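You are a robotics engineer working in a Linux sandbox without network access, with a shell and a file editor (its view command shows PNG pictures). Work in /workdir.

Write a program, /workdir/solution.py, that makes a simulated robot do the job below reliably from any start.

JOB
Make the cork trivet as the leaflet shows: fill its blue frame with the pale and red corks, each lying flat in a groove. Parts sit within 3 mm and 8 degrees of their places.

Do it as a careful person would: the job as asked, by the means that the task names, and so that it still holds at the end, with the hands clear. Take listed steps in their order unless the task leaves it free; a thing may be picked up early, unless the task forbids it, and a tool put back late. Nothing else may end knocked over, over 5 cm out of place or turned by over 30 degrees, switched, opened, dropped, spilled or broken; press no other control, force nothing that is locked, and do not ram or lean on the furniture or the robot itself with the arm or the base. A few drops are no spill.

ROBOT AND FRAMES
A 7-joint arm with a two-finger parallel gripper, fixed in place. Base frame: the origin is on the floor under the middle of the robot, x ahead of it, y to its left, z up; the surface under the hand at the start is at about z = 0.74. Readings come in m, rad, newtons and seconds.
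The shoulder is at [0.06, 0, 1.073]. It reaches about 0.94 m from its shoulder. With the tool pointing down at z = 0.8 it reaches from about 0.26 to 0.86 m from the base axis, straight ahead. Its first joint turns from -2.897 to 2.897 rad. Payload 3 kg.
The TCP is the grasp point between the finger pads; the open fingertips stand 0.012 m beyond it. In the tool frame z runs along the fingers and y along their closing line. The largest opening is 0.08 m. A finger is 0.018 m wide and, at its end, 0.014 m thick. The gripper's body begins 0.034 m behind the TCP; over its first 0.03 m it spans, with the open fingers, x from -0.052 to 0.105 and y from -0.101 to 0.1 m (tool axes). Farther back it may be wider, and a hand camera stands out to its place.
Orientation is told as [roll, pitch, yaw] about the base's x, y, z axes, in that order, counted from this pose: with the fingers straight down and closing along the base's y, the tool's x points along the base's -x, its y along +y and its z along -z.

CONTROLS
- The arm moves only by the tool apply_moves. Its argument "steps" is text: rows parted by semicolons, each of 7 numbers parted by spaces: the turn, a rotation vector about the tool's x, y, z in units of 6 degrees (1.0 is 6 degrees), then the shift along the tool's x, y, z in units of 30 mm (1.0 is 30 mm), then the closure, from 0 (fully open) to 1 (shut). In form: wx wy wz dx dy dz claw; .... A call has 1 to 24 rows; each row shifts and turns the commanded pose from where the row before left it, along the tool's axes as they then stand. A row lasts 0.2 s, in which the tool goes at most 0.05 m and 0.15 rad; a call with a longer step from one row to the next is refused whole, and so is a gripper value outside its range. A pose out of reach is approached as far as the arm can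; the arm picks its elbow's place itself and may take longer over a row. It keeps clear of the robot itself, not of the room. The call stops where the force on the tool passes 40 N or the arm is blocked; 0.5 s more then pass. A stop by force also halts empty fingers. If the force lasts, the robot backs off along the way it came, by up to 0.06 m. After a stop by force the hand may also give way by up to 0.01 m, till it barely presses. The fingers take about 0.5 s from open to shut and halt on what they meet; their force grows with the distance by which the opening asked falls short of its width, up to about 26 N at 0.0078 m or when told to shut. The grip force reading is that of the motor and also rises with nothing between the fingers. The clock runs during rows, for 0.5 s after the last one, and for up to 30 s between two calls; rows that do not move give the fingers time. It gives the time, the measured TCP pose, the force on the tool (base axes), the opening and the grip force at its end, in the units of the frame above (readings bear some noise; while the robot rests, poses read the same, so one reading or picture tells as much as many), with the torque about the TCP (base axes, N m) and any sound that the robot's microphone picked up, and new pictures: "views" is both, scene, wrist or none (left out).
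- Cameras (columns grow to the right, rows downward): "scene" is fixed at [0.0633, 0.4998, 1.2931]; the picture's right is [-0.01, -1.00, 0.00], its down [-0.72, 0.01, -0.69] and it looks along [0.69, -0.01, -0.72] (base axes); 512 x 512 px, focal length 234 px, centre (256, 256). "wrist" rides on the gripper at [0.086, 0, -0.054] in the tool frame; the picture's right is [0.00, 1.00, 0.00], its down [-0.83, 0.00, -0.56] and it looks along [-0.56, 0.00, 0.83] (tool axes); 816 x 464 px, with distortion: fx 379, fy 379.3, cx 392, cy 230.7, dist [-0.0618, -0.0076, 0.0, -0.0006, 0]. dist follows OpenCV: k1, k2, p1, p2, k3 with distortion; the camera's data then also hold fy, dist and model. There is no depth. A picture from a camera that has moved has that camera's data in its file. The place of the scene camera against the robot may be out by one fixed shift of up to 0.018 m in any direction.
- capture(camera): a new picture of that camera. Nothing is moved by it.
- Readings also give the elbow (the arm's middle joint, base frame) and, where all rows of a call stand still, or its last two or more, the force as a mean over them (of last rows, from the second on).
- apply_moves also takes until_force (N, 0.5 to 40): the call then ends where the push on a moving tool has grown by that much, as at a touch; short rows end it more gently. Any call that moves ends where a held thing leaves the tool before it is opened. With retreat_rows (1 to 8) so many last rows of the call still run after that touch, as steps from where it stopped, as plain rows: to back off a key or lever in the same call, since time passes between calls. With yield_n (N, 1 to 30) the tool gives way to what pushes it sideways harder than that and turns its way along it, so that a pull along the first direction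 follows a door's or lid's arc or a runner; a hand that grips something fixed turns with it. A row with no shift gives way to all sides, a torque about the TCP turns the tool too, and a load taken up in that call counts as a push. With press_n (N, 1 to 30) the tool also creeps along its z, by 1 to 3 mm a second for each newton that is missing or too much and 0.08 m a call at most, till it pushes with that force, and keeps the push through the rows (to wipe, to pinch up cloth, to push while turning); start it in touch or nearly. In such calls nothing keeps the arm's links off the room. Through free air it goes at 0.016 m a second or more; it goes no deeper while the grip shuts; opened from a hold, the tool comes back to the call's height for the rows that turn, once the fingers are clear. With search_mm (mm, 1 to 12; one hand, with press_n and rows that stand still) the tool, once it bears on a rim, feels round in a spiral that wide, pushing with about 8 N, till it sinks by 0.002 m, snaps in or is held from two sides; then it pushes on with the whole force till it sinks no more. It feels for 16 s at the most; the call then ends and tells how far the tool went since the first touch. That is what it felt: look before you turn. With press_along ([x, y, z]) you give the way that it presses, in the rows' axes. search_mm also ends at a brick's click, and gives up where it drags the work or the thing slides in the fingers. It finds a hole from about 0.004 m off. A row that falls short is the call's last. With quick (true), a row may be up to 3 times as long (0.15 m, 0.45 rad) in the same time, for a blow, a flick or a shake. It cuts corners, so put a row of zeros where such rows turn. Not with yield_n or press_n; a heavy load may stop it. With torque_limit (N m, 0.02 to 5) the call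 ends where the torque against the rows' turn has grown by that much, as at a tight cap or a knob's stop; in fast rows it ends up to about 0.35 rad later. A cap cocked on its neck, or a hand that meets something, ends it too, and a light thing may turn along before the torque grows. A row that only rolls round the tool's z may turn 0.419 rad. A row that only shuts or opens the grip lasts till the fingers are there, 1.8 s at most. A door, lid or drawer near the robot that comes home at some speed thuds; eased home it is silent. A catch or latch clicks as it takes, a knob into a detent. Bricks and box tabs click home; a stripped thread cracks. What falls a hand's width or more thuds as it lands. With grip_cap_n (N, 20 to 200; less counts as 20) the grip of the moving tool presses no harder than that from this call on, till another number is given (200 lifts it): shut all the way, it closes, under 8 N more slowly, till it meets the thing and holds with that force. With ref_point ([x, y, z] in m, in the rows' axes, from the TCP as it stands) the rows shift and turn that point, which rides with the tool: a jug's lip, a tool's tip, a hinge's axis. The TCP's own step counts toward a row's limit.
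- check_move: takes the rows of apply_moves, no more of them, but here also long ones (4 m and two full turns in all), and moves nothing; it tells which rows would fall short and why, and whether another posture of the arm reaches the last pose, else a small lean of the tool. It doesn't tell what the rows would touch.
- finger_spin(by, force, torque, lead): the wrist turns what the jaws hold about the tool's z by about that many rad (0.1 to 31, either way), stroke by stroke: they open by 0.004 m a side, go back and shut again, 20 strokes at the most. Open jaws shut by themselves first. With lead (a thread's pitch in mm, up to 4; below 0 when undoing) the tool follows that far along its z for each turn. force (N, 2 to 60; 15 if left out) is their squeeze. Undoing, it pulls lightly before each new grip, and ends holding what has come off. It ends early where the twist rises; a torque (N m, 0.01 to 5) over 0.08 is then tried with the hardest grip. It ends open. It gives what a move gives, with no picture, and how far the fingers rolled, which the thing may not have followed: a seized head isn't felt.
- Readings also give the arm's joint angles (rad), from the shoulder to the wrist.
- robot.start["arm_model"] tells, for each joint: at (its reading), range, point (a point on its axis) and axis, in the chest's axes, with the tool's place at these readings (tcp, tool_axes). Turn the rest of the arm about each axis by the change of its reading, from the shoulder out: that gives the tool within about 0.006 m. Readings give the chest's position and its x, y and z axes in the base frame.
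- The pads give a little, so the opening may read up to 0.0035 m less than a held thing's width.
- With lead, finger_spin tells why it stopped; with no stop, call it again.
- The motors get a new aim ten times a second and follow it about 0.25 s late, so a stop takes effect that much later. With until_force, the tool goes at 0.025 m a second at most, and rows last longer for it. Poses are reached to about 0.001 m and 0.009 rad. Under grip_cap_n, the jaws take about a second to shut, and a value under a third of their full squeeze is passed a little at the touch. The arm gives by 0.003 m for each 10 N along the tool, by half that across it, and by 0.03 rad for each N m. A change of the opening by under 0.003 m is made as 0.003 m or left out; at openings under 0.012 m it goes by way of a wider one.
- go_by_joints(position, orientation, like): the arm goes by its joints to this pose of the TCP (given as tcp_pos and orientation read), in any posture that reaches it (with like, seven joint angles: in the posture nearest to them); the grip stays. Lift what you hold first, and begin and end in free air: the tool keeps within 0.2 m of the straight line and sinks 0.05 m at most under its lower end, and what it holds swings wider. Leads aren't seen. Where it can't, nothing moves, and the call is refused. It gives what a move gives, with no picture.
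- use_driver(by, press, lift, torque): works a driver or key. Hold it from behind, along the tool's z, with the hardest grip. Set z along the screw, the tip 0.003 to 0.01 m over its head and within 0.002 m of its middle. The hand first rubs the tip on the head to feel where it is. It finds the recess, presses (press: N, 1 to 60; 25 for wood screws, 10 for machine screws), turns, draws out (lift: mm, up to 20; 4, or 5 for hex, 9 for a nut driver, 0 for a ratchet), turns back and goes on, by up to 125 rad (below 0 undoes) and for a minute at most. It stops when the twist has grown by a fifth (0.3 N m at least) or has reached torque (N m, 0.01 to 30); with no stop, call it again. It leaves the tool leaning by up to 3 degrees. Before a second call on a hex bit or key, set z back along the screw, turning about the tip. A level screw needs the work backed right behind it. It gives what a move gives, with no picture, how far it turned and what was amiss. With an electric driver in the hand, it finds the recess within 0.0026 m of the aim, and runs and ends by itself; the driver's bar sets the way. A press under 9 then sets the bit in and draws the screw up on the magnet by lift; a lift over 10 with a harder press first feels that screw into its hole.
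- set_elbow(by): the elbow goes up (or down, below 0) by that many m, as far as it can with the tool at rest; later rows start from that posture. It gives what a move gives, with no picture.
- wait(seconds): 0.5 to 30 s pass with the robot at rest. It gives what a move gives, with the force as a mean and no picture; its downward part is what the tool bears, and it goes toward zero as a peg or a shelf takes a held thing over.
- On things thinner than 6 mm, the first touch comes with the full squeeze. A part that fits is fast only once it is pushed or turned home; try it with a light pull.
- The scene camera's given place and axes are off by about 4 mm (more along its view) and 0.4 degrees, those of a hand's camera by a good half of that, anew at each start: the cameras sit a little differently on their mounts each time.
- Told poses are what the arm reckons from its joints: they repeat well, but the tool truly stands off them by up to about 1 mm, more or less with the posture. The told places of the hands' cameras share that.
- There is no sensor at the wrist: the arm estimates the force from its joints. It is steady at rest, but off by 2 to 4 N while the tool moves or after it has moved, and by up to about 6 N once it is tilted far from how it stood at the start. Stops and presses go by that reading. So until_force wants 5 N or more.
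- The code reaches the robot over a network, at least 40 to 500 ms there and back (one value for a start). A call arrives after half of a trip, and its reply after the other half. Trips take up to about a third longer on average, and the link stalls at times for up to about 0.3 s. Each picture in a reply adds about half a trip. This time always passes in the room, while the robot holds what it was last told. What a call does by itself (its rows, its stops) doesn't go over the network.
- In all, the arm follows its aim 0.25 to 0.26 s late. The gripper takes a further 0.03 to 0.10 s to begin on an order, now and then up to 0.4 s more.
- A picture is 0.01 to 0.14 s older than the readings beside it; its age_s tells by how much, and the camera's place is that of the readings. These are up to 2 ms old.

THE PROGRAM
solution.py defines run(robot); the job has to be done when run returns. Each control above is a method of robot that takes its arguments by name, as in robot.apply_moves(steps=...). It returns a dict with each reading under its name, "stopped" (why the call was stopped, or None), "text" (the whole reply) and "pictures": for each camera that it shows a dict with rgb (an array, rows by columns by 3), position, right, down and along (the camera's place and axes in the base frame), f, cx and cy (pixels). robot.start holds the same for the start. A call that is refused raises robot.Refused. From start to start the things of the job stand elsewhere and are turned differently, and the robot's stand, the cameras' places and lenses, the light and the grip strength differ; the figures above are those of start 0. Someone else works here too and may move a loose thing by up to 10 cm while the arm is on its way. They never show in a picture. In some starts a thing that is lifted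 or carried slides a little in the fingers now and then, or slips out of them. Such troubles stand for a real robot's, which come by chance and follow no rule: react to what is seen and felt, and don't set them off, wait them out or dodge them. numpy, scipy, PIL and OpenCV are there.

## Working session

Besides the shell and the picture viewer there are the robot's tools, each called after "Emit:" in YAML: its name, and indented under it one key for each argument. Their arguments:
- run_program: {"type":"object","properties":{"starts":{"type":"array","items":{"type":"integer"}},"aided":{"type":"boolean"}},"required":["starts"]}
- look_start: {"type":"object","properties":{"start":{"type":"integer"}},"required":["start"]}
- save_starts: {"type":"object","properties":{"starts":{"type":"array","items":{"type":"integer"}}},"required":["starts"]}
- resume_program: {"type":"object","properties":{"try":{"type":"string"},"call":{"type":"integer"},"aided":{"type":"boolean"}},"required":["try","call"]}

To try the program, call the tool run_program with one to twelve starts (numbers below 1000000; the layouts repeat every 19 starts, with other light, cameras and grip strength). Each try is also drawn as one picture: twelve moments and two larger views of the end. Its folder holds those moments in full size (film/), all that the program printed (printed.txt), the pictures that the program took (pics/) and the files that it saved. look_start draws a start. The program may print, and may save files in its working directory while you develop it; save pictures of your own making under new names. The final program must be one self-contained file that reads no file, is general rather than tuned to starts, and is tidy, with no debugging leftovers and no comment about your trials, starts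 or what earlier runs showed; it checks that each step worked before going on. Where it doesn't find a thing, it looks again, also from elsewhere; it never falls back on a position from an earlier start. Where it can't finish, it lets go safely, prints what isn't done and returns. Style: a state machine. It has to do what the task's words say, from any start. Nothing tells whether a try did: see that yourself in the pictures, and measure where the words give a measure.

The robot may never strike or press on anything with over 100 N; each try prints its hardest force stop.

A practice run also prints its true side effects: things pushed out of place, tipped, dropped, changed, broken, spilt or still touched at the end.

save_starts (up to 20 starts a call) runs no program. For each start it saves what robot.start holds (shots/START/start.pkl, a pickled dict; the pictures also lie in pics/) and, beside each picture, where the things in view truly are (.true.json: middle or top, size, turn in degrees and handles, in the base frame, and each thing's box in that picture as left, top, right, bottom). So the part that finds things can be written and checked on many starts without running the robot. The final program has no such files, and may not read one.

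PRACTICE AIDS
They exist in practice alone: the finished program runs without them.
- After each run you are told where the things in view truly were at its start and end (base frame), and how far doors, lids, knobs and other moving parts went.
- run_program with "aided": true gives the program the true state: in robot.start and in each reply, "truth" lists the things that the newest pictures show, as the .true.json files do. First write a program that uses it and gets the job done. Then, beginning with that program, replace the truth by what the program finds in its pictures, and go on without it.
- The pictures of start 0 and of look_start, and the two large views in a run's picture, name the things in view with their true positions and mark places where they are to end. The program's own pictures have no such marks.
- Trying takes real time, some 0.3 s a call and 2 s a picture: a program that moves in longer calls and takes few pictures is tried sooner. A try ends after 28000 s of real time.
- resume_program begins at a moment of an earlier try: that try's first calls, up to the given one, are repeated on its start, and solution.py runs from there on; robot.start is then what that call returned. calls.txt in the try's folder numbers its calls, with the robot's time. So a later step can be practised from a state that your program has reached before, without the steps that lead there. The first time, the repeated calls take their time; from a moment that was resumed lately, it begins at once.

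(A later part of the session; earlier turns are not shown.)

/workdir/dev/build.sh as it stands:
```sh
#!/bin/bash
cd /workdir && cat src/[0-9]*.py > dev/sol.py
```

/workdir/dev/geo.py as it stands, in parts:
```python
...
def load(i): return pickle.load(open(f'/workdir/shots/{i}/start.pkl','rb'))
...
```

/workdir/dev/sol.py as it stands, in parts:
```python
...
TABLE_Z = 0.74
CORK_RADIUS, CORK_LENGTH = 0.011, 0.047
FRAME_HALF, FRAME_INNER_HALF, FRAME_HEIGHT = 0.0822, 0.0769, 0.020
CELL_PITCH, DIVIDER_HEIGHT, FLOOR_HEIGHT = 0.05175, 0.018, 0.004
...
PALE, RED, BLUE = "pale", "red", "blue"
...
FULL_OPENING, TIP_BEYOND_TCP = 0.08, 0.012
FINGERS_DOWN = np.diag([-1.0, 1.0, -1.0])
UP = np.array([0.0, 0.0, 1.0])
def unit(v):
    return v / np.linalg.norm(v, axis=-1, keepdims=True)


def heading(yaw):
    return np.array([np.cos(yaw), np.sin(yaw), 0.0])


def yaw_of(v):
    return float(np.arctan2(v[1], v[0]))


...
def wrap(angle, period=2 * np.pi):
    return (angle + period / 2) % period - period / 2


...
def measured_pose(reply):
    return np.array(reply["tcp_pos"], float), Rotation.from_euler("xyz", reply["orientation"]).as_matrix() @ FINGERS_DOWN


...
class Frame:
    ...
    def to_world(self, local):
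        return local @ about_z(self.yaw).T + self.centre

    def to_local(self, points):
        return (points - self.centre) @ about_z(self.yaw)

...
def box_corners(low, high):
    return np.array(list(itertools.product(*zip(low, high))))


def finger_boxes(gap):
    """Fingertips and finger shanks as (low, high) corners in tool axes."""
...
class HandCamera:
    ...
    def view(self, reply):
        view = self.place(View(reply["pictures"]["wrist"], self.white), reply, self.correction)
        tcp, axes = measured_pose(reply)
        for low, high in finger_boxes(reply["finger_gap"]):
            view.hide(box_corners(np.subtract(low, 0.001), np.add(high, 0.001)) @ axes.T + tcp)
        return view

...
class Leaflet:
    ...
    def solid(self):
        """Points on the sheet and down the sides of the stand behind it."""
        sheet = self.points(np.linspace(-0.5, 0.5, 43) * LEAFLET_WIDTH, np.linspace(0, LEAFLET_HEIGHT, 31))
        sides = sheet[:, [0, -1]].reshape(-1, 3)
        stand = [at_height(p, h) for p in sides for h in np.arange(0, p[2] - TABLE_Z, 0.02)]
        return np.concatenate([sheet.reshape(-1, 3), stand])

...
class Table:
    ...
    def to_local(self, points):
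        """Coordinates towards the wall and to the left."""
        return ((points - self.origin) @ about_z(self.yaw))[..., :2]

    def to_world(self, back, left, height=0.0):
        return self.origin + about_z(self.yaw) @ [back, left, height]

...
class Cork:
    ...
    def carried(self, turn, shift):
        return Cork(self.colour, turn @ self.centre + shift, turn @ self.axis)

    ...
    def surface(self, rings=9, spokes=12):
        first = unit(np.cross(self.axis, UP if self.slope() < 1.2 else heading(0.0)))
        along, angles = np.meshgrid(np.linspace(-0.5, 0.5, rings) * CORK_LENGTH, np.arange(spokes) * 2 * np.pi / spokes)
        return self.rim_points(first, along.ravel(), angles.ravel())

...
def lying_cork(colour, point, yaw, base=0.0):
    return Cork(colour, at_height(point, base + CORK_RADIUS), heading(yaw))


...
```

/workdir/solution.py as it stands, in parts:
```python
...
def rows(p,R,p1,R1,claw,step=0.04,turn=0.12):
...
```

View /workdir/my/a.png

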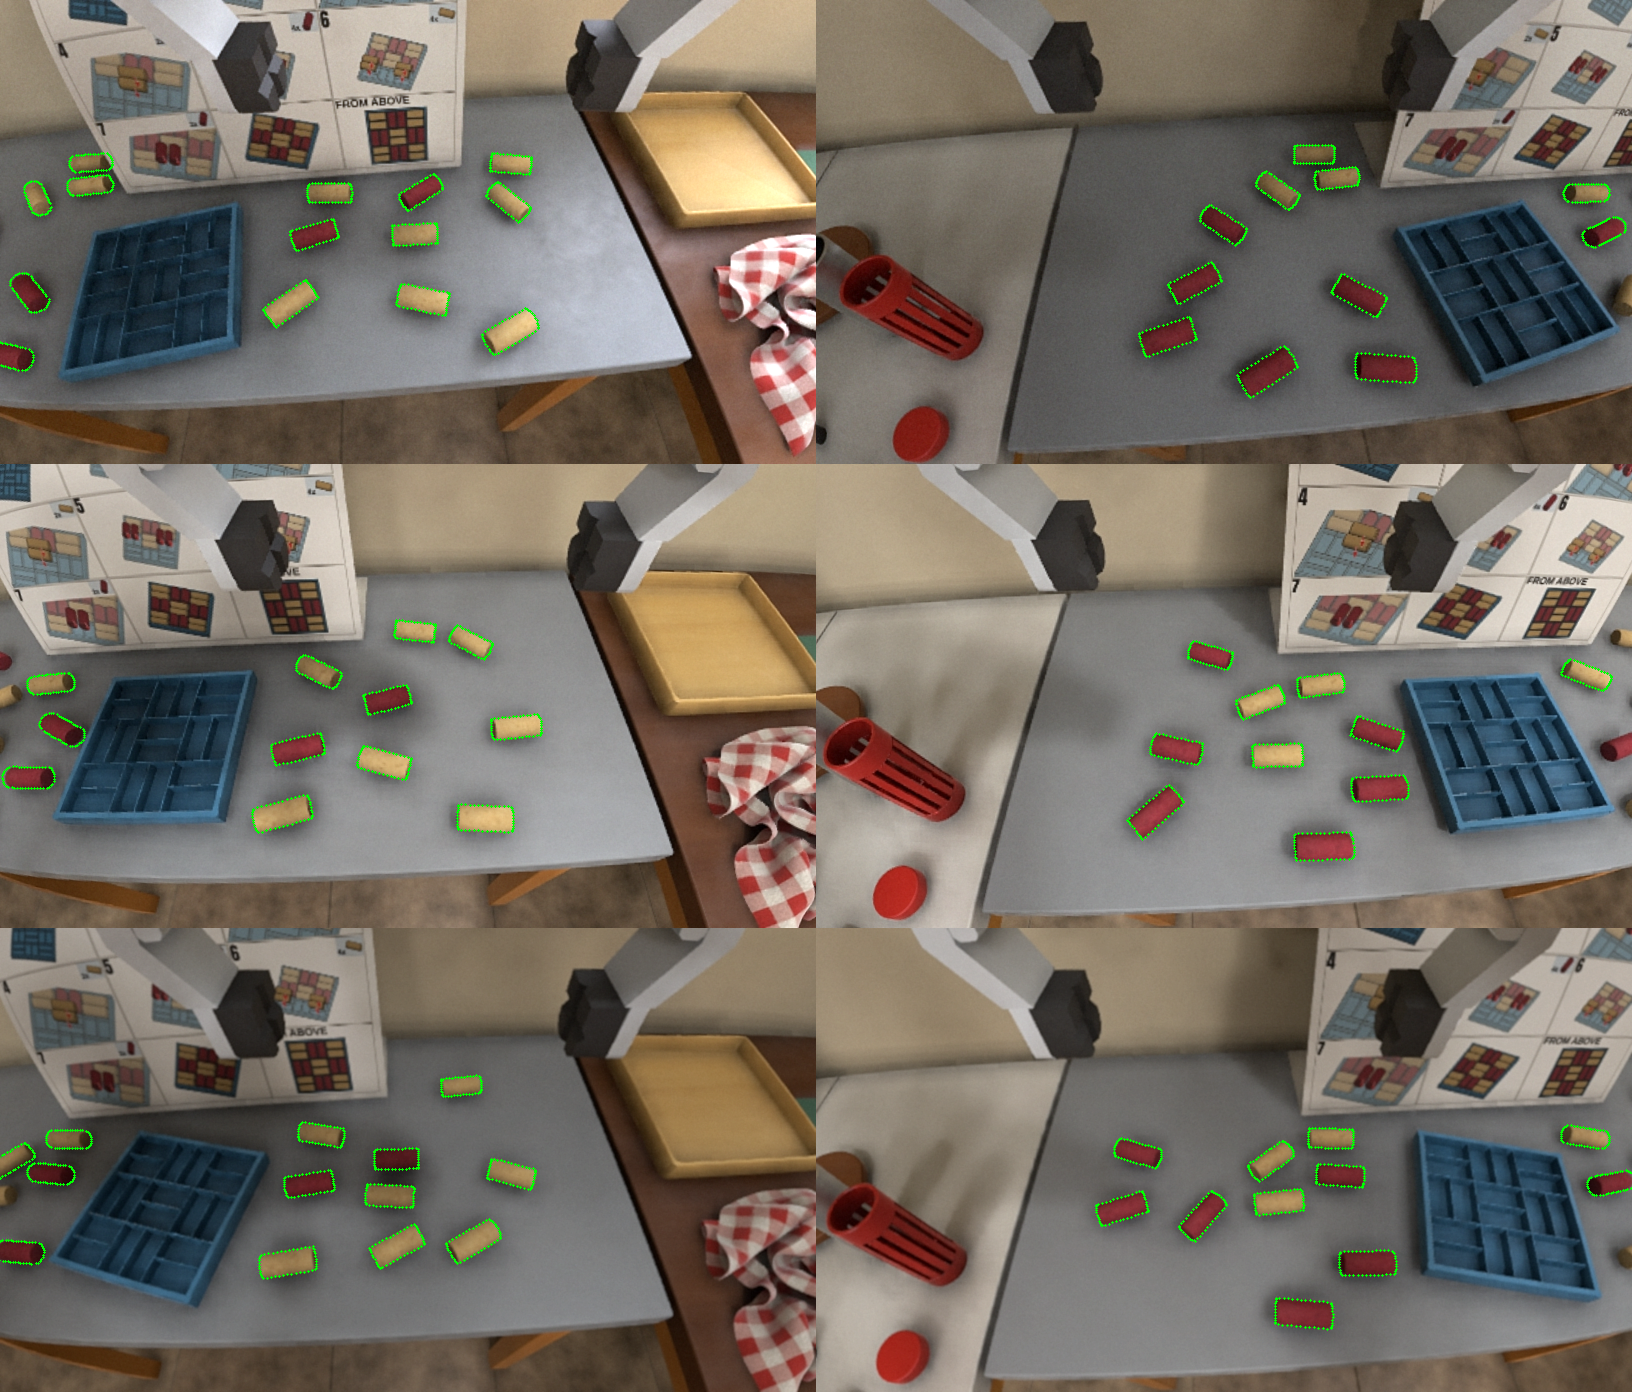

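```bash
cd /workdir && cat > src/60_arm.py <<'EOF'
# ------------------------------------------------------------------------------------ the arm

@dataclass
class Pose:
    """A pose of the tool.  With yaw zero the camera looks along the base's x; pitch leans the
    fingers away from the camera and roll tilts their closing line.  Yaw counts whole turns."""
    position: np.ndarray
    yaw: float
    roll: float = 0.0
    pitch: float = 0.0

    def axes(self):
        return Rotation.from_euler("ZXY", [self.yaw, self.roll, -self.pitch]).as_matrix() @ FINGERS_DOWN

    def angles(self):
        return np.array([self.yaw, self.roll, self.pitch])

    def shifted(self, shift):
        return replace(self, position=self.position + shift)

    def backed(self, distance):
        return self.shifted(-distance * self.axes()[:, 2])

    def placing(self, tool_point, place):
        """The pose, turned like this one, that brings a point given in tool axes to `place`."""
        return replace(self, position=place - self.axes() @ tool_point)

    def steps_to(self, other, length, angle):
        """Evenly spaced poses that lead to `other`, at most that far apart."""
        shift, turn = other.position - self.position, other.angles() - self.angles()
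        count = int(max(1, np.ceil(np.linalg.norm(shift) / length), np.ceil(abs(turn).sum() / angle)))
        return [Pose(self.position + shift * k / count, *(self.angles() + turn * k / count)) for k in range(1, count + 1)]


class Arm:
    """Moves the tool through poses, and knows what it can reach."""
    ROW_SHIFT, ROW_TURN, MAX_ROWS = 0.03, np.radians(6), 24
    TOUCH_FORCE = 8.0

    def __init__(self, robot):
        self.robot, self.reply = robot, robot.start
        self.aim = measured_pose(self.reply)
        self.opening = self.reply["finger_gap"]
        model = self.reply["arm_model"]
        shoulder, elbow, wrist = (np.array(model["point"][k]) for k in (1, 3, 5))
        to_tool = np.array(model["tcp"]) - wrist
        self.shoulder = shoulder + self.reply["chest position"]
        self.stretch = np.linalg.norm(elbow - shoulder) + np.linalg.norm(wrist - elbow) - 0.014
        self.wrist_behind = to_tool @ model["axis"][6]
        self.wrist_aside = np.linalg.norm(np.cross(to_tool, model["axis"][6]))
        self.twist_range = -np.array(model["range"][6])[::-1] + np.radians([14, -14])

    def gap(self):
        return self.reply["finger_gap"]

    def bearing(self, position):
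        return yaw_of(position - self.shoulder)

    def pose(self):
        position, axes = self.aim
        yaw, roll, pitch = Rotation.from_matrix(axes @ FINGERS_DOWN).as_euler("ZXY")
        expected = self.bearing(position) - self.reply["joint angles"][6]
        return Pose(position, expected + wrap(yaw - expected), roll, -pitch)

    def unwound(self, pose):
        """The same pose, with its yaw in the turn that the last joint can make."""
        middle = self.bearing(pose.position) + self.twist_range.mean()
        return replace(pose, yaw=middle + wrap(pose.yaw - middle))

    def wrist(self, pose):
        """Where the wrist stands, and how far the last joint is turned."""
        axes = pose.axes()
        behind = pose.position - self.wrist_behind * axes[:, 2]
        x, y, _ = (self.shoulder - behind) @ axes
        roughly = pose.yaw - self.bearing(pose.position)
        return behind + self.wrist_aside * axes @ unit(np.array([x, y, 0])), roughly + wrap(np.arctan2(y, x) - roughly)

    def reaches(self, pose):
        wrist, twist = self.wrist(pose)
        return 0.25 < np.linalg.norm(wrist - self.shoulder) < self.stretch and self.twist_range[0] < twist < self.twist_range[1]

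    def row(self, turn=(0, 0, 0), shift=(0, 0, 0)):
        values = [*np.divide(turn, self.ROW_TURN), *np.divide(shift, self.ROW_SHIFT), 1 - self.opening / FULL_OPENING]
        return " ".join(f"{value:.5f}" for value in values)

    def send(self, rows, goal, **options):
        """Run rows that lead to `goal`; tells whether the tool got there."""
        self.reply = self.robot.apply_moves(steps="; ".join(rows), **options)
        position, axes = measured_pose(self.reply)
        shift, turn = position - goal[0], Rotation.from_matrix(axes @ goal[1].T).as_rotvec()
        arrived = not self.reply["stopped"] and np.linalg.norm(shift) < 0.004 and np.linalg.norm(turn) < 0.03
        trust = 0.2 if arrived else 1.0
        self.aim = goal[0] + trust * shift, Rotation.from_rotvec(trust * turn).as_matrix() @ goal[1]
        return arrived

    def move(self, path, look=False, feel=False, step=0.035):
        """Follow the poses; `look` ends with a picture, `feel` goes slowly and stops at a touch."""
        poses = [self.pose()]
        for pose in path:
            poses += poses[-1].steps_to(pose, 0.005 if feel else step, 0.13)
        poses = poses[1:] + poses[-1:]
        while poses:
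            batch, poses = poses[:self.MAX_ROWS], poses[self.MAX_ROWS:]
            rows, (position, axes) = [], self.aim
            for pose in batch:
                rows.append(self.row(Rotation.from_matrix(axes.T @ pose.axes()).as_rotvec(), (pose.position - position) @ axes))
                position, axes = pose.position, pose.axes()
            options = {"until_force": self.TOUCH_FORCE} if feel else {}
            if look and not poses:
                options["views"] = "wrist"
            if not self.send(rows, (position, axes), **options):
                return False
        return True

    def set_opening(self, opening):
        self.opening = float(np.clip(opening, 0, FULL_OPENING))
        self.send([self.row()] * 2, self.aim)

    def look(self):
        self.send([self.row()], self.aim, views="wrist")
        return self.reply


EOF
cat > src/70_plan.py <<'EOF'
# ----------------------------------------------------------------------------------- planning

BY_ENDS, BY_SIDES = "ends", "sides"
GRIP_WIDTH = {BY_ENDS: CORK_LENGTH, BY_SIDES: 2 * CORK_RADIUS}
# How far the cork's axis lies beyond the fingertips.  Shallow grips let it sink into its groove
# while the fingers stay over its neighbours.
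GRIP_LEAD = {BY_ENDS: 0.005, BY_SIDES: -0.003}
GRIP_PLAY, RELEASE_PLAY = 0.010, 0.005
HOVER, CARRY_HEIGHT = 0.055, 0.047
SEATED_TOP = FLOOR_HEIGHT + 2 * CORK_RADIUS

# The hand's body, the box and the camera on it, and the wrist, as (low, high) in tool axes.
BODY_BOXES = [((-0.022, -0.102, -0.064), (0.022, 0.102, -0.034)),
              ((-0.032, -0.104, -0.160), (0.032, 0.104, -0.064)),
              ((-0.053, -0.024, -0.095), (0.0, 0.024, -0.034)),
              ((0.0, -0.024, -0.125), (0.108, 0.024, -0.038)),
              ((-0.052, -0.052, -0.300), (0.052, 0.052, -0.100))]
WRIST_RADIUS = 0.08


@dataclass(eq=False)
class Groove:
    step: int
    colour: str
    x: float
    y: float
    filled: bool = False

    def cork(self, frame):
        """The cork as it is to lie here."""
        return lying_cork(self.colour, frame.to_world(np.array([self.x, self.y, 0])),
                          frame.yaw + (np.pi / 2 if self.colour == RED else 0), FLOOR_HEIGHT)


def leaflet_grooves():
    """The grooves in the order of the leaflet's steps: row by row from +y, pale before red."""
    cells = [(2, PALE, -1, 1), (2, PALE, 1, 1), (3, RED, 0, 1), (4, PALE, 0, 0), (5, RED, -1, 0), (5, RED, 1, 0),
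             (6, PALE, -1, -1), (6, PALE, 1, -1), (7, RED, 0, -1)]
    return [Groove(step, colour, (i + side * (colour == RED)) * CELL_PITCH, (j + side * (colour == PALE)) * CELL_PITCH)
            for step, colour, i, j in cells for side in (0.25, -0.25)]


@dataclass
class Grip:
    """A way to take a cork.  A `direct` one can bring it into a groove; others only move it aside."""
    cork: Cork
    kind: str
    pose: Pose
    opening: float
    cost: float
    direct: bool

    def held(self):
        """The cork in tool axes."""
        axes = self.pose.axes()
        return self.cork.carried(axes.T, -axes.T @ self.pose.position)


def box_distance(points, boxes):
    """Least distance of the points from the boxes."""
    if not len(points):
        return np.inf
    low, high = np.array(boxes).transpose(1, 0, 2)[:, :, None]
    over = np.maximum(low - points, points - high)
    return float((np.linalg.norm(np.maximum(over, 0), axis=2) + np.minimum(over.max(2), 0)).min())


class Scene:
    """What is known to stand on the table, and which poses and paths keep clear of it."""

    def __init__(self, arm, frame, leaflet, table):
        self.arm, self.frame, self.leaflet, self.table = arm, frame, leaflet, table
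        self.leaflet_points = leaflet.solid()
        self.grooves = leaflet_grooves()
        self.loose = []

    def seated(self):
        return [groove.cork(self.frame) for groove in self.grooves if groove.filled]

    def small_things(self, without=None):
        """Points on the frame's top and on the corks."""
        spread = np.linspace(-FRAME_HALF, FRAME_HALF, 42)
        top = np.stack(np.meshgrid(spread, spread), -1).reshape(-1, 2)
        heights = np.where(abs(top).max(1) > FRAME_INNER_HALF - 0.004, FRAME_HEIGHT, DIVIDER_HEIGHT)
        corks = [cork.surface(9, 24) for cork in self.seated() + self.loose if cork is not without]
        return np.concatenate([self.frame.to_world(np.column_stack([top, heights])), *corks])

    def room(self, pose):
        """Distance of the hand and the wrist from the leaflet, the wall and the next tables' things."""
        axes, wrist = pose.axes(), self.arm.wrist(pose)[0]
        boxes = BODY_BOXES + finger_boxes(FULL_OPENING)
        corners = np.concatenate([box_corners(*box) for box in boxes]) @ axes.T + pose.position
        back, left = self.table.to_local(corners).T
        beyond_ends = np.maximum(left - self.table.high[1], self.table.low[1] - left)[corners[:, 2] < TABLE_Z + 0.2]
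        local = (self.leaflet_points - pose.position) @ axes
        return min(box_distance(local[abs(local[:, :2]).max(1) < 0.15], boxes),
                   np.linalg.norm(self.leaflet_points - wrist, axis=1).min() - WRIST_RADIUS,
                   self.table.high[0] - max(back.max(), self.table.to_local(wrist)[0] + WRIST_RADIUS),
                   0.04 - beyond_ends.max(initial=-1))

    @staticmethod
    def finger_room(pose, gap, things):
        """Distance of the fingers from the table and the small things; the body counts 4 mm larger."""
        axes = pose.axes()
        local = (things - pose.position) @ axes
        local = local[abs(local).max(1) < 0.14]
        distances = []
        for boxes, extra in ((finger_boxes(gap), 0.0), (BODY_BOXES, 0.004)):
            lowest = (np.concatenate([box_corners(*box) for box in boxes]) @ axes[2]).min() + pose.position[2] - TABLE_Z
            distances.append(min(lowest, box_distance(local, boxes)) - extra)
        return min(distances)

    def allows(self, pose, margin=0.008):
        return self.arm.reaches(pose) and self.room(pose) > margin

    def route(self, start, goal, via=()):
        """Poses that lead to `goal`: straight if that is clear, else along the table's front; or None."""
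        margin = min(0.008, self.room(start) - 0.001, self.room(goal) - 0.001)
        foot = self.table.to_local(self.leaflet.foot)[0]

        def drawn_back(pose, distance):
            back = self.table.to_local(pose.position)[0]
            return pose.shifted(heading(self.table.yaw) * min(foot - distance - back, 0))

        def raised(pose, height):
            return pose.shifted(UP * max(height - pose.position[2], 0))

        level = max(start.position[2], goal.position[2]) if abs(start.position[2] - goal.position[2]) < 0.06 else 0
        paths = [[*via, goal]]
        for distance in (0.06, 0.10, 0.14, 0.19):
            first, last = drawn_back(start, distance), drawn_back(goal, distance)
            paths += [[first, *via, goal], [*via, last, goal], [first, *via, last, goal],
                      [raised(first, level), replace(raised(first, level), roll=0.0, pitch=0.0), *via,
                       replace(raised(last, level), roll=0.0, pitch=0.0), raised(last, level), goal]]
        things = self.small_things()
        low = min(0.012, self.finger_room(start, self.arm.opening, things) - 0.001)
        for path in paths:
            poses = (pose for a, b in zip([start, *path], path) for pose in a.steps_to(b, 0.02, 0.15))
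            if all(self.allows(pose, margin) and self.finger_room(pose, self.arm.opening, things) > low for pose in poses):
                return path
        return None

    def grip_options(self, cork):
        """All ways to take a cork, whether they are free or not."""
        slope = np.arcsin(cork.axis[2])
        for flip in (0, 1):
            yaw, rise = yaw_of(cork.axis) + flip * np.pi, slope * (1 - 2 * flip)
            ways = [(BY_ENDS, 0, rise, pitch, abs(pitch)) for pitch in np.radians([0, 12, -12, 22, -22, -32, -42])]
            ways += [(BY_SIDES, 0, roll, rise, 0.3 + 3 * abs(roll)) for roll in np.radians([0, 10, -10])]
            for kind, skew, roll, pitch, cost in ways:
                pose = Pose(cork.centre, yaw + skew - (np.pi / 2 if kind == BY_ENDS else 0), roll, pitch)
                pose = self.arm.unwound(pose.backed(TIP_BEYOND_TCP + GRIP_LEAD[kind]))
                yield Grip(cork, kind, pose, GRIP_WIDTH[kind] + GRIP_PLAY, cost, True)

    def grips(self, cork):
        """The free ways to take a cork, each with its cost."""
        things = self.small_things(without=cork)
        for grip in self.grip_options(cork):
            poses = [grip.pose.backed(distance) for distance in (0, 0.012, HOVER)]
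            if all(self.arm.reaches(pose) for pose in poses):
                play = min(self.finger_room(pose, grip.opening, things) for pose in poses)
                room = min(self.room(pose) for pose in poses) if play > 0.002 else 0
                if room > 0.008:
                    twist = abs(self.arm.wrist(grip.pose)[1])
                    yield replace(grip, cost=grip.cost + 0.1 * twist + 100 * max(0.006 - play, 0) + 30 * max(0.02 - room, 0))

    def poses_to_lay(self, held, target):
        """Poses that hold the cork `held` (in tool axes) like `target`, with the fingers most nearly down."""
        across = unit(UP - held.axis[2] * held.axis)
        for sign in (1, -1):
            axis = sign * target.axis
            axes = np.column_stack([axis, -UP, np.cross(axis, -UP)]) @ np.array([held.axis, across, np.cross(held.axis, across)])
            yaw, roll, pitch = Rotation.from_matrix(axes @ FINGERS_DOWN).as_euler("ZXY")
            yield self.arm.unwound(Pose(target.centre, yaw, roll, -pitch).placing(held.centre, target.centre))

    def ways_to_lay(self, held, target):
        """Those of the poses that are free, from there up to the hover, the least twisted first."""
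        poses = [pose for pose in self.poses_to_lay(held, target)
                 if all(self.allows(pose.shifted(UP * lift), 0.006) for lift in (0.002, HOVER + 0.015))]
        return sorted(poses, key=lambda pose: abs(self.arm.wrist(pose)[1]))

    def lowest_release(self, pose, gap):
        """The pose, raised until the fingers clear the frame and the corks in it."""
        things = self.small_things()
        for lift in np.arange(0.0008, 0.04, 0.0005):
            if min(self.finger_room(pose.shifted(UP * lift), g, things) for g in (gap, gap + RELEASE_PLAY)) > 0.0012:
                break
        return pose.shifted(UP * lift)


EOF
dev/build.sh && cat > dev/t_plan.py <<'EOF'
import sys,glob,time; sys.path.insert(0,'/workdir/dev')
from geo import *
import sol as S
D=pickle.load(open('/workdir/dev/survey.pkl','rb'));C=pickle.load(open('/workdir/dev/corks.pkl','rb'))
class Rb: pass
for st in range(10):
    cam,f,lf,tb=D[st];rb=Rb();rb.start=load(st);arm=S.Arm(rb)
    if S.heading(f.yaw+np.pi/2)@S.heading(tb.yaw)<0: f=f.shifted([0,0,np.pi])
    sc=S.Scene(arm,f,lf,tb);sc.loose=[c for c in C[st] if c.slope()<.5][:18]
    t0=time.time();kinds=''
    for g in sc.grooves:
        ok=[]
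        for k,held in ((S.BY_ENDS,S.Cork(g.colour,np.array([0,0,.017]),np.array([0,1.,0]))),(S.BY_SIDES,S.Cork(g.colour,np.array([0,0,.009]),np.array([1.,0,0])))):
            if sc.ways_to_lay(held,g.cork(f)): ok.append(k)
        kinds+={():'!',('ends',):'E',('sides',):'S',('ends','sides'):'b'}[tuple(ok)]
        G=[x for c in sc.loose if c.colour==g.colour for x in sc.grips(c)]
        H=[x for x in G if x.kind in ok and x.direct]
        if H:
            x=min(H,key=lambda x:x.cost);kinds+=x.kind[0]+(str(int(np.degrees(x.pose.pitch+x.pose.roll))) if abs(x.pose.pitch+x.pose.roll)>.01 else '')+' '
        elif G: x=min(G,key=lambda x:x.cost);kinds+='R '
        else:
            x=None;c=[c for c in sc.loose if c.colour==g.colour][0];sc.loose.remove(c)
            kinds+=f'X{(tb.to_local(c.centre)-tb.to_local(lf.foot)).round(3)},{np.degrees(S.wrap(S.yaw_of(c.axis)-tb.yaw+np.pi/2,np.pi)):.0f},r{np.linalg.norm(c.centre[:2]-[.06,0]):.2f} '
        if x: sc.loose.remove(x.cork)
        g.filled=True
    print(st,kinds,round(time.time()-t0,1))
EOF
python3 dev/t_plan.py
```

```text
0 Ee Ee Ee be Ss Ss be be be be be be be be be bX[ 0.02 -0.32],-23,r0.85 be be-32  6.6
1 Ee Ee !R Ee Ss Ss be be be be be be be12 be22 be22 bX[-0.034  0.101],26,r0.70 bs bX[ 0.017 -0.308],-17,r0.81  6.3
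2 Ss Ss be be be be be be22 be Ee be be Ss bX[0.01  0.263],4,r0.73 bX[-0.004 -0.27 ],-11,r0.82 bX[0.052 0.282],-4,r0.77 be be12  7.7
3 Ee be Ee Ee Ss Ss be be12 be be be be bs be bs bs be be  7.7
4 Ee Ee Ee Ee Ss Ss be be be be be be be be be12 bs-10 be be12  8.5
5 be be Ss Ss be be be be be be Ee Ee be be be22 be22 be be12  9.2
6 Ss Ss be be be be be be Ee Ee be be Ss SR bX[0.002 0.262],45,r0.79 bX[ 0.008 -0.291],-36,r0.87 be12 bX[0.067 0.351],-22,r0.88  5.9
7 Ee be Ee be Ss Ss be be be be be be be12 be12 bs-10 bs-10 be be  7.7
8 !R Ee Ee be Ss Ss be be be be be be be be12 be12 be be be  8.0
9 Ee Ee be be be Ss be be be be be be be be12 bs bX[ 0.012 -0.304],5,r0.86 be be  7.4
```

```bash
cd /workdir && python3 - <<'EOF'
s=open('src/70_plan.py').read()
a=s.index("    def grip_options(self, cork):");b=s.index("    def lowest_release")
s=s[:a]+'''    def square_grips(self, cork):
        """Grips by the ends or by the sides, with the pads square to the cork."""
        slope = np.arcsin(cork.axis[2])
        for flip in (0, 1):
            yaw, rise = yaw_of(cork.axis) + flip * np.pi, slope * (1 - 2 * flip)
            ways = [(BY_ENDS, yaw - np.pi / 2, rise, pitch, abs(pitch)) for pitch in np.radians([0, 12, -12, 22, -22, -32, -42])]
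            ways += [(BY_SIDES, yaw, roll, rise, 0.3 + 3 * abs(roll)) for roll in np.radians([0, 10, -10])]
            for kind, *angles, cost in ways:
                pose = Pose(cork.centre, *angles).backed(TIP_BEYOND_TCP + GRIP_LEAD[kind])
                yield Grip(cork, kind, self.arm.unwound(pose), GRIP_WIDTH[kind] + GRIP_PLAY, cost)

    def skew_grips(self, cork):
        """Deep grips with the hand turned any way, for a cork that no square grip gets at."""
        for skew, pitch in itertools.product(np.radians(np.arange(0, 360, 10)), np.radians([0, 12, 22, -12, -22, -32, -42])):
            depth = min(0.006, (0.008 - 0.009 * abs(np.sin(pitch))) / np.cos(pitch))
            pose = Pose(cork.centre, yaw_of(cork.axis) + skew, 0.0, pitch).backed(TIP_BEYOND_TCP - depth)
            across = (cork.surface(25, 24) - cork.centre) @ pose.axes()
            width = 2 * abs(across[abs(across[:, 0]) < 0.013, 1]).max()
            cost = 2 * abs(wrap(skew, np.pi / 2)) + 0.5 * abs(pitch)
            yield Grip(cork, SKEW, self.arm.unwound(pose), width + GRIP_PLAY, cost)

    def free_grips(self, cork, options):
        """Those of a cork's grips that are within reach and clear of all else, the best first."""
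        things, free = self.small_things(without=cork), []
        for grip in options:
            poses = [grip.pose.backed(distance) for distance in (0, 0.012, HOVER)]
            if all(self.arm.reaches(pose) for pose in poses):
                play = min(self.finger_room(pose, grip.opening, things) for pose in poses)
                room = min(self.room(pose) for pose in poses) if play > 0.002 else 0
                if room > 0.008:
                    twist = abs(self.arm.wrist(grip.pose)[1])
                    free.append(replace(grip, cost=grip.cost + 0.1 * twist + 100 * max(0.006 - play, 0) + 30 * max(0.02 - room, 0)))
        return sorted(free, key=lambda grip: grip.cost)

    def ways_to_lay(self, held, target):
        """Free poses that bring the cork `held` (in tool axes) to `target`, the most upright first."""
        below = unit(UP - held.axis[2] * held.axis)
        in_tool = np.array([held.axis, below, np.cross(held.axis, below)])
        ways = []
        for sign, lean in itertools.product((1, -1), np.radians([0, 7, -7, 14, -14, 21, -21])):
            axis = sign * target.axis
            down = Rotation.from_rotvec(lean * axis).apply(-UP)
            axes = np.column_stack([axis, down, np.cross(axis, down)]) @ in_tool
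            yaw, roll, pitch = Rotation.from_matrix(axes @ FINGERS_DOWN).as_euler("ZXY")
            pose = self.arm.unwound(Pose(target.centre, yaw, roll, -pitch).placing(held.centre, target.centre))
            if abs(roll) < 0.2 and all(self.allows(pose.shifted(UP * lift), 0.007) for lift in (0.002, HOVER + 0.015)):
                ways.append((abs(lean) + 0.03 * abs(self.arm.wrist(pose)[1]), pose))
        return [pose for _, pose in sorted(ways, key=lambda way: way[0])]

    def free_spots(self, colour, near):
        """Places to put a cork down where any grip can take it again, the nearest first."""
        foot = self.table.to_local(self.leaflet.foot)[0]
        spots = np.array([self.table.to_world(back, left, CORK_RADIUS)
                          for back in np.arange(self.table.low[0] + 0.06, foot - 0.05, 0.015)
                          for left in np.arange(self.table.low[1] + 0.12, self.table.high[1] - 0.12, 0.015)])
        free = self.frame.distance(spots) + 0.01
        for cork in self.loose:
            free = np.minimum(free, np.linalg.norm(spots - cork.centre, axis=1) - CORK_LENGTH / 2)
        costs = (np.linalg.norm(spots - near, axis=1) + 20 * np.maximum(0.06 - free, 0)
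                 + 5 * np.maximum(self.table.to_local(spots)[:, 0] - foot + 0.125, 0)
                 + 5 * np.maximum(np.linalg.norm((spots - self.arm.shoulder)[:, :2], axis=1) - 0.72, 0))
        return [lying_cork(colour, spots[k], self.table.yaw) for k in np.argsort(costs)[:40] if free[k] > 0.03]

'''+s[b:]
s=s.replace('BY_ENDS, BY_SIDES = "ends", "sides"','BY_ENDS, BY_SIDES, SKEW = "ends", "sides", "skew"')
s=s.replace('''    """A way to take a cork.  A `direct` one can bring it into a groove; others only move it aside."""''','''    """A way to take a cork."""''').replace("    direct: bool\n","")
open('src/70_plan.py','w').write(s)
s=open('dev/t_plan.py').read()
s=s.replace("for x in sc.grips(c)]","for x in sc.free_grips(c,sc.square_grips(c))]").replace(" and x.direct","")
s=s.replace("        else:\n","""        elif (G:=[x for c in sc.loose if c.colour==g.colour for x in sc.free_grips(c,sc.skew_grips(c))]):
            x=min(G,key=lambda x:x.cost);kinds+=f'K{np.degrees(S.wrap(x.pose.yaw-S.yaw_of(x.cork.axis),np.pi)):.0f}/{np.degrees(x.pose.pitch):.0f}/{sc.room(x.pose)*1e3:.0f} '
        else:
""")
open('dev/t_plan.py','w').write(s)
EOF
dev/build.sh; python3 dev/t_plan.py; df -h /workdir | tail -1
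```

```text
0 Ee Ee Ee be Ss Ss be be be be be be be be be bX[ 0.02 -0.32],-23,r0.85 be be-32  6.6
1 Ee Ee Ee Ee Ss Ss be be be be be be be12 be22 be22 bK80/22/12 bs bK-30/22/30  8.4
2 Ss Ss be be be be be be22 be Ee be be bs bK-70/22/11 bX[0.01  0.263],4,r0.73 bK60/-42/18 be be12  11.9
3 Ee be Ee be Ss be be be12 be be be be bs be bs bs be be  7.3
4 Ee Ee Ee Ee Ss Ss be be be be be be be be be12 bs-10 be be12  7.7
5 be be Ss Ss be be be be be be Ee be be be be22 be22 be be12  8.9
6 Ss Ss be be be be be be be Ee be be Ss SR bK0/22/14 bX[ 0.008 -0.291],-36,r0.87 be12 bK-60/-42/9  6.7
7 Ee be Ee be Ss Ss be be be be be be be12 be12 bs-10 bs-10 be be  8.3
8 Ee Ee Ee be Ss Ss be be be be be be be be12 be12 be be be  8.2
9 Ee be be be be be be be be be be be be be12 bs bX[ 0.012 -0.304],5,r0.86 be be  7.4
/dev/vda        252G  1.8G   80G   3% /
```

```bash
cd /workdir && ls -la . src dev && cat dev/build.sh && wc -l src/* && cat src/10_head.py src/20_view.py
```

```text
.:
total 52
drwxr-xr-x  9 agent agent  4096 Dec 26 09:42 .
drwxr-xr-x 22 root  root   4096 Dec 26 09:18 ..
drwxr-xr-x  2 agent agent  4096 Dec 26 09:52 dev
drwxr-xr-x  2 agent agent  4096 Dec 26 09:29 my
drwxr-xr-x  2 agent agent  4096 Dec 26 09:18 pics
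drwxr-xr-x 17 agent agent  4096 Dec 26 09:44 runs
drwxr-xr-x 41 agent agent  4096 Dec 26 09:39 shots
-rw-r--r--  1 agent agent 15191 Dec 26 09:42 solution.py
drwxr-xr-x  2 agent agent  4096 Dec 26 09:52 src
drwxr-xr-x  3 agent agent  4096 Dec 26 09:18 start0

dev:
total 120
drwxr-xr-x 2 agent agent  4096 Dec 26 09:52 .
drwxr-xr-x 9 agent agent  4096 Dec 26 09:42 ..
-rwxr-xr-x 1 agent agent    58 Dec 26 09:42 build.sh
-rw-r--r-- 1 agent agent 23029 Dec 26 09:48 corks.pkl
-rw-r--r-- 1 agent agent  3982 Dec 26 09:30 fitframe.py
-rw-r--r-- 1 agent agent  1621 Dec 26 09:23 geo.py
-rw-r--r-- 1 agent agent  1648 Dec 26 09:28 leaf.py
-rw-r--r-- 1 agent agent 49493 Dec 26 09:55 sol.py
-rw-r--r-- 1 agent agent  6801 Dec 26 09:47 survey.pkl
-rw-r--r-- 1 agent agent  1545 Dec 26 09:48 t_corks.py
-rw-r--r-- 1 agent agent  1863 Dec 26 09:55 t_plan.py
-rw-r--r-- 1 agent agent  1781 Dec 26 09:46 t_survey.py

src:
total 68
drwxr-xr-x 2 agent agent  4096 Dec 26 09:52 .
drwxr-xr-x 9 agent agent  4096 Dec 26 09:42 ..
-rw-r--r-- 1 agent agent  1610 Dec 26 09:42 10_head.py
-rw-r--r-- 1 agent agent  5757 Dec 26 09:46 20_view.py
-rw-r--r-- 1 agent agent  6111 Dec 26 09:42 30_frame.py
-rw-r--r-- 1 agent agent  3841 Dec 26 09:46 35_camera.py
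-rw-r--r-- 1 agent agent  6983 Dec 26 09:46 40_room.py
-rw-r--r-- 1 agent agent  8027 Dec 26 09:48 50_corks.py
-rw-r--r-- 1 agent agent  5701 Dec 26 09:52 60_arm.py
-rw-r--r-- 1 agent agent 11463 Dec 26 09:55 70_plan.py
#!/bin/bash
cd /workdir && cat src/[0-9]*.py > dev/sol.py
   57 src/10_head.py
  118 src/20_view.py
  122 src/30_frame.py
   83 src/35_camera.py
  145 src/40_room.py
  157 src/50_corks.py
  123 src/60_arm.py
  213 src/70_plan.py
 1018 total
"""Make the cork trivet: lay ten pale and eight red corks in the blue frame, in the leaflet's order.

The program is a state machine (class Job).  Lengths are in metres, angles in radians, and places
in the robot's base frame unless a name says otherwise.
"""
import itertools
from dataclasses import dataclass, replace

import cv2
import numpy as np
from scipy.ndimage import gaussian_filter1d, map_coordinates
from scipy.optimize import least_squares
from scipy.spatial.transform import Rotation

# The parts
TABLE_Z = 0.74
CORK_RADIUS, CORK_LENGTH = 0.011, 0.047
FRAME_HALF, FRAME_INNER_HALF, FRAME_HEIGHT = 0.0822, 0.0769, 0.020
CELL_PITCH, DIVIDER_HEIGHT, FLOOR_HEIGHT = 0.05175, 0.018, 0.004
LEAFLET_WIDTH, LEAFLET_HEIGHT = 0.42, 0.297
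PALE, RED, BLUE = "pale", "red", "blue"

# The hand
FULL_OPENING, TIP_BEYOND_TCP = 0.08, 0.012
FINGERS_DOWN = np.diag([-1.0, 1.0, -1.0])
UP = np.array([0.0, 0.0, 1.0])


def unit(v):
    return v / np.linalg.norm(v, axis=-1, keepdims=True)


def heading(yaw):
    return np.array([np.cos(yaw), np.sin(yaw), 0.0])


def yaw_of(v):
    return float(np.arctan2(v[1], v[0]))


def about_z(yaw):
    return np.column_stack([heading(yaw), heading(yaw + np.pi / 2), UP])


def wrap(angle, period=2 * np.pi):
    return (angle + period / 2) % period - period / 2


def at_height(point, height):
    """The point over `point` that lies `height` above the table."""
    return np.array([point[0], point[1], TABLE_Z + height])


def measured_pose(reply):
    return np.array(reply["tcp_pos"], float), Rotation.from_euler("xyz", reply["orientation"]).as_matrix() @ FINGERS_DOWN


# ---------------------------------------------------------------------------------- pictures

class View:
    """A picture with its camera's place, and its colours as measured against the grey table."""

    def __init__(self, picture, white=1.0):
        self.rgb = (picture["rgb"] / np.asarray(white)).astype(np.float32)
        self.origin = np.array(picture["position"], float)
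        self.axes = np.array([picture[k] for k in ("right", "down", "along")], float)
        self.focal = np.array([picture["f"], picture.get("fy", picture["f"])], float)
        self.centre = np.array([picture["cx"], picture["cy"]], float)
        self.dist = np.array(picture.get("dist", np.zeros(5)), float)
        self.size = np.array(self.rgb.shape[1::-1])
        self.hidden = np.zeros(self.rgb.shape[:2], np.uint8)

    def project(self, points):
        """Pixels of points; far outside the picture for points that the lens cannot show."""
        local = (points - self.origin) @ self.axes.T
        x, y = np.moveaxis(local[..., :2] / np.maximum(local[..., 2:], 1e-6), -1, 0)
        k1, k2, p1, p2, k3 = self.dist
        r2 = np.minimum(x * x + y * y, 3.0)
        gain = 1 + r2 * (k1 + r2 * (k2 + r2 * k3))
        bent = np.stack([x * gain + 2 * p1 * x * y + p2 * (r2 + 2 * x * x),
                         y * gain + p1 * (r2 + 2 * y * y) + 2 * p2 * x * y], -1)
        return np.where((r2 < 3.0)[..., None], bent * self.focal + self.centre, -1e4)

    def rays(self, pixels):
        matrix = np.array([[self.focal[0], 0, self.centre[0]], [0, self.focal[1], self.centre[1]], [0, 0, 1]])
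        flat = cv2.undistortPoints(np.array(pixels, float).reshape(-1, 1, 2), matrix, self.dist).reshape(-1, 2)
        return unit(np.column_stack([flat, np.ones(len(flat))]) @ self.axes)

    def shows(self, pixels, border=2):
        """Which pixels lie in the picture and are not hidden."""
        inside = np.all((pixels >= border) & (pixels < self.size - 1 - border), -1)
        index = np.where(inside[..., None], np.rint(pixels), 0).astype(int)
        return inside & (self.hidden[index[..., 1], index[..., 0]] == 0)

    def hide(self, corners):
        """Mark the convex body with these corners as standing in the way."""
        local = (corners - self.origin) @ self.axes.T
        pixels = self.project(corners[local[:, 2] > 0.01])
        pixels = pixels[pixels[:, 0] > -1e3]
        if len(pixels) >= 3:
            cv2.fillConvexPoly(self.hidden, cv2.convexHull(np.rint(pixels).astype(np.int32)), 1)

    def sample(self, pixels):
        flat = pixels.reshape(-1, pixels.shape[-2], 2).astype(np.float32)
        colours = cv2.remap(self.rgb, flat, None, cv2.INTER_LINEAR, borderMode=cv2.BORDER_REPLICATE)
        return colours.reshape(*pixels.shape[:-1], 3)

    def plan(self, points):
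        """The colours at a grid of points, and which of them are in sight."""
        pixels = self.project(points)
        return self.sample(pixels), self.shows(pixels)


def grid_on_plane(centre, yaw, half_x, half_y, step):
    """A level grid of points round `centre`: columns run along `yaw`, rows to its left."""
    xs, ys = np.arange(-half_x, half_x + step / 2, step), np.arange(-half_y, half_y + step / 2, step)
    return centre + xs[None, :, None] * heading(yaw) + ys[:, None, None] * heading(yaw + np.pi / 2)


def tints(colours):
    """Log ratios of red to green and of green to blue, which do not depend on brightness."""
    logs = np.log(colours + 4.0)
    return logs[..., 0] - logs[..., 1], logs[..., 1] - logs[..., 2]


def looks(colour, colours):
    """Which of the colours can be of a thing of that colour."""
    rg, gb = tints(colours)
    if colour == BLUE:
        return (rg < -0.2) & (rg + gb < -0.32)
    if colour == RED:
        return (rg > 0.48) & (gb < 0.15)
    return (rg + gb > 0.33) & (gb > 0.17) & (rg > 0.03) & (rg < 0.48)


def looks_grey(colours):
    rg, gb = tints(colours)
    return (abs(rg) < 0.075) & (abs(gb) < 0.085)


def strength(colour, colours):
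    """A linear measure of that colour, which falls most steeply at the edge of such a thing."""
    red, green, blue = np.moveaxis(colours, -1, 0)
    return {BLUE: blue - red, RED: red - green, PALE: red - blue}[colour]


def profiles(view, pixels, normals, reach, smear=1):
    """Colours along the normals through the pixels, with the offsets and which lines are in sight."""
    offsets = np.arange(-reach - 3, reach + 3.01, 0.5)
    sideways = normals[:, ::-1] * [-1, 1]
    lines = pixels[:, None] + normals[:, None] * offsets[:, None]
    colours = np.mean([view.sample(lines + k * sideways[:, None]) for k in range(-smear, smear + 1)], 0)
    return offsets, colours, view.shows(lines)


def peaks(offsets, response):
    """Offset (to a fraction of a step), index and height of each row's highest inner value."""
    rows = np.arange(len(response))
    index = np.argmax(response[:, 6:-6], 1) + 6
    before, top, after = (response[rows, index + k] for k in (-1, 0, 1))
    shift = 0.5 * (before - after) / np.minimum(before - 2 * top + after, -1e-6)
    is_peak = (top >= before) & (top >= after)
    return offsets[index] + 0.5 * np.clip(shift, -1, 1), index, np.where(is_peak, top, 0.0)


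def find_edges(view, colour, pixels, normals, reach, smear=1):
    """Where a thing of that colour ends along each normal: offsets, and which were found."""
    offsets, colours, in_sight = profiles(view, pixels, normals, reach, smear)
    fall = -gaussian_filter1d(strength(colour, colours), 2, order=1, axis=1)
    found, index, height = peaks(offsets, fall * in_sight)
    rows = np.arange(len(pixels))
    good = (height > 0.8) & in_sight[rows, index - 5] & in_sight[rows, index + 5]
    return found, good & looks(colour, colours[rows, index - 5])
```

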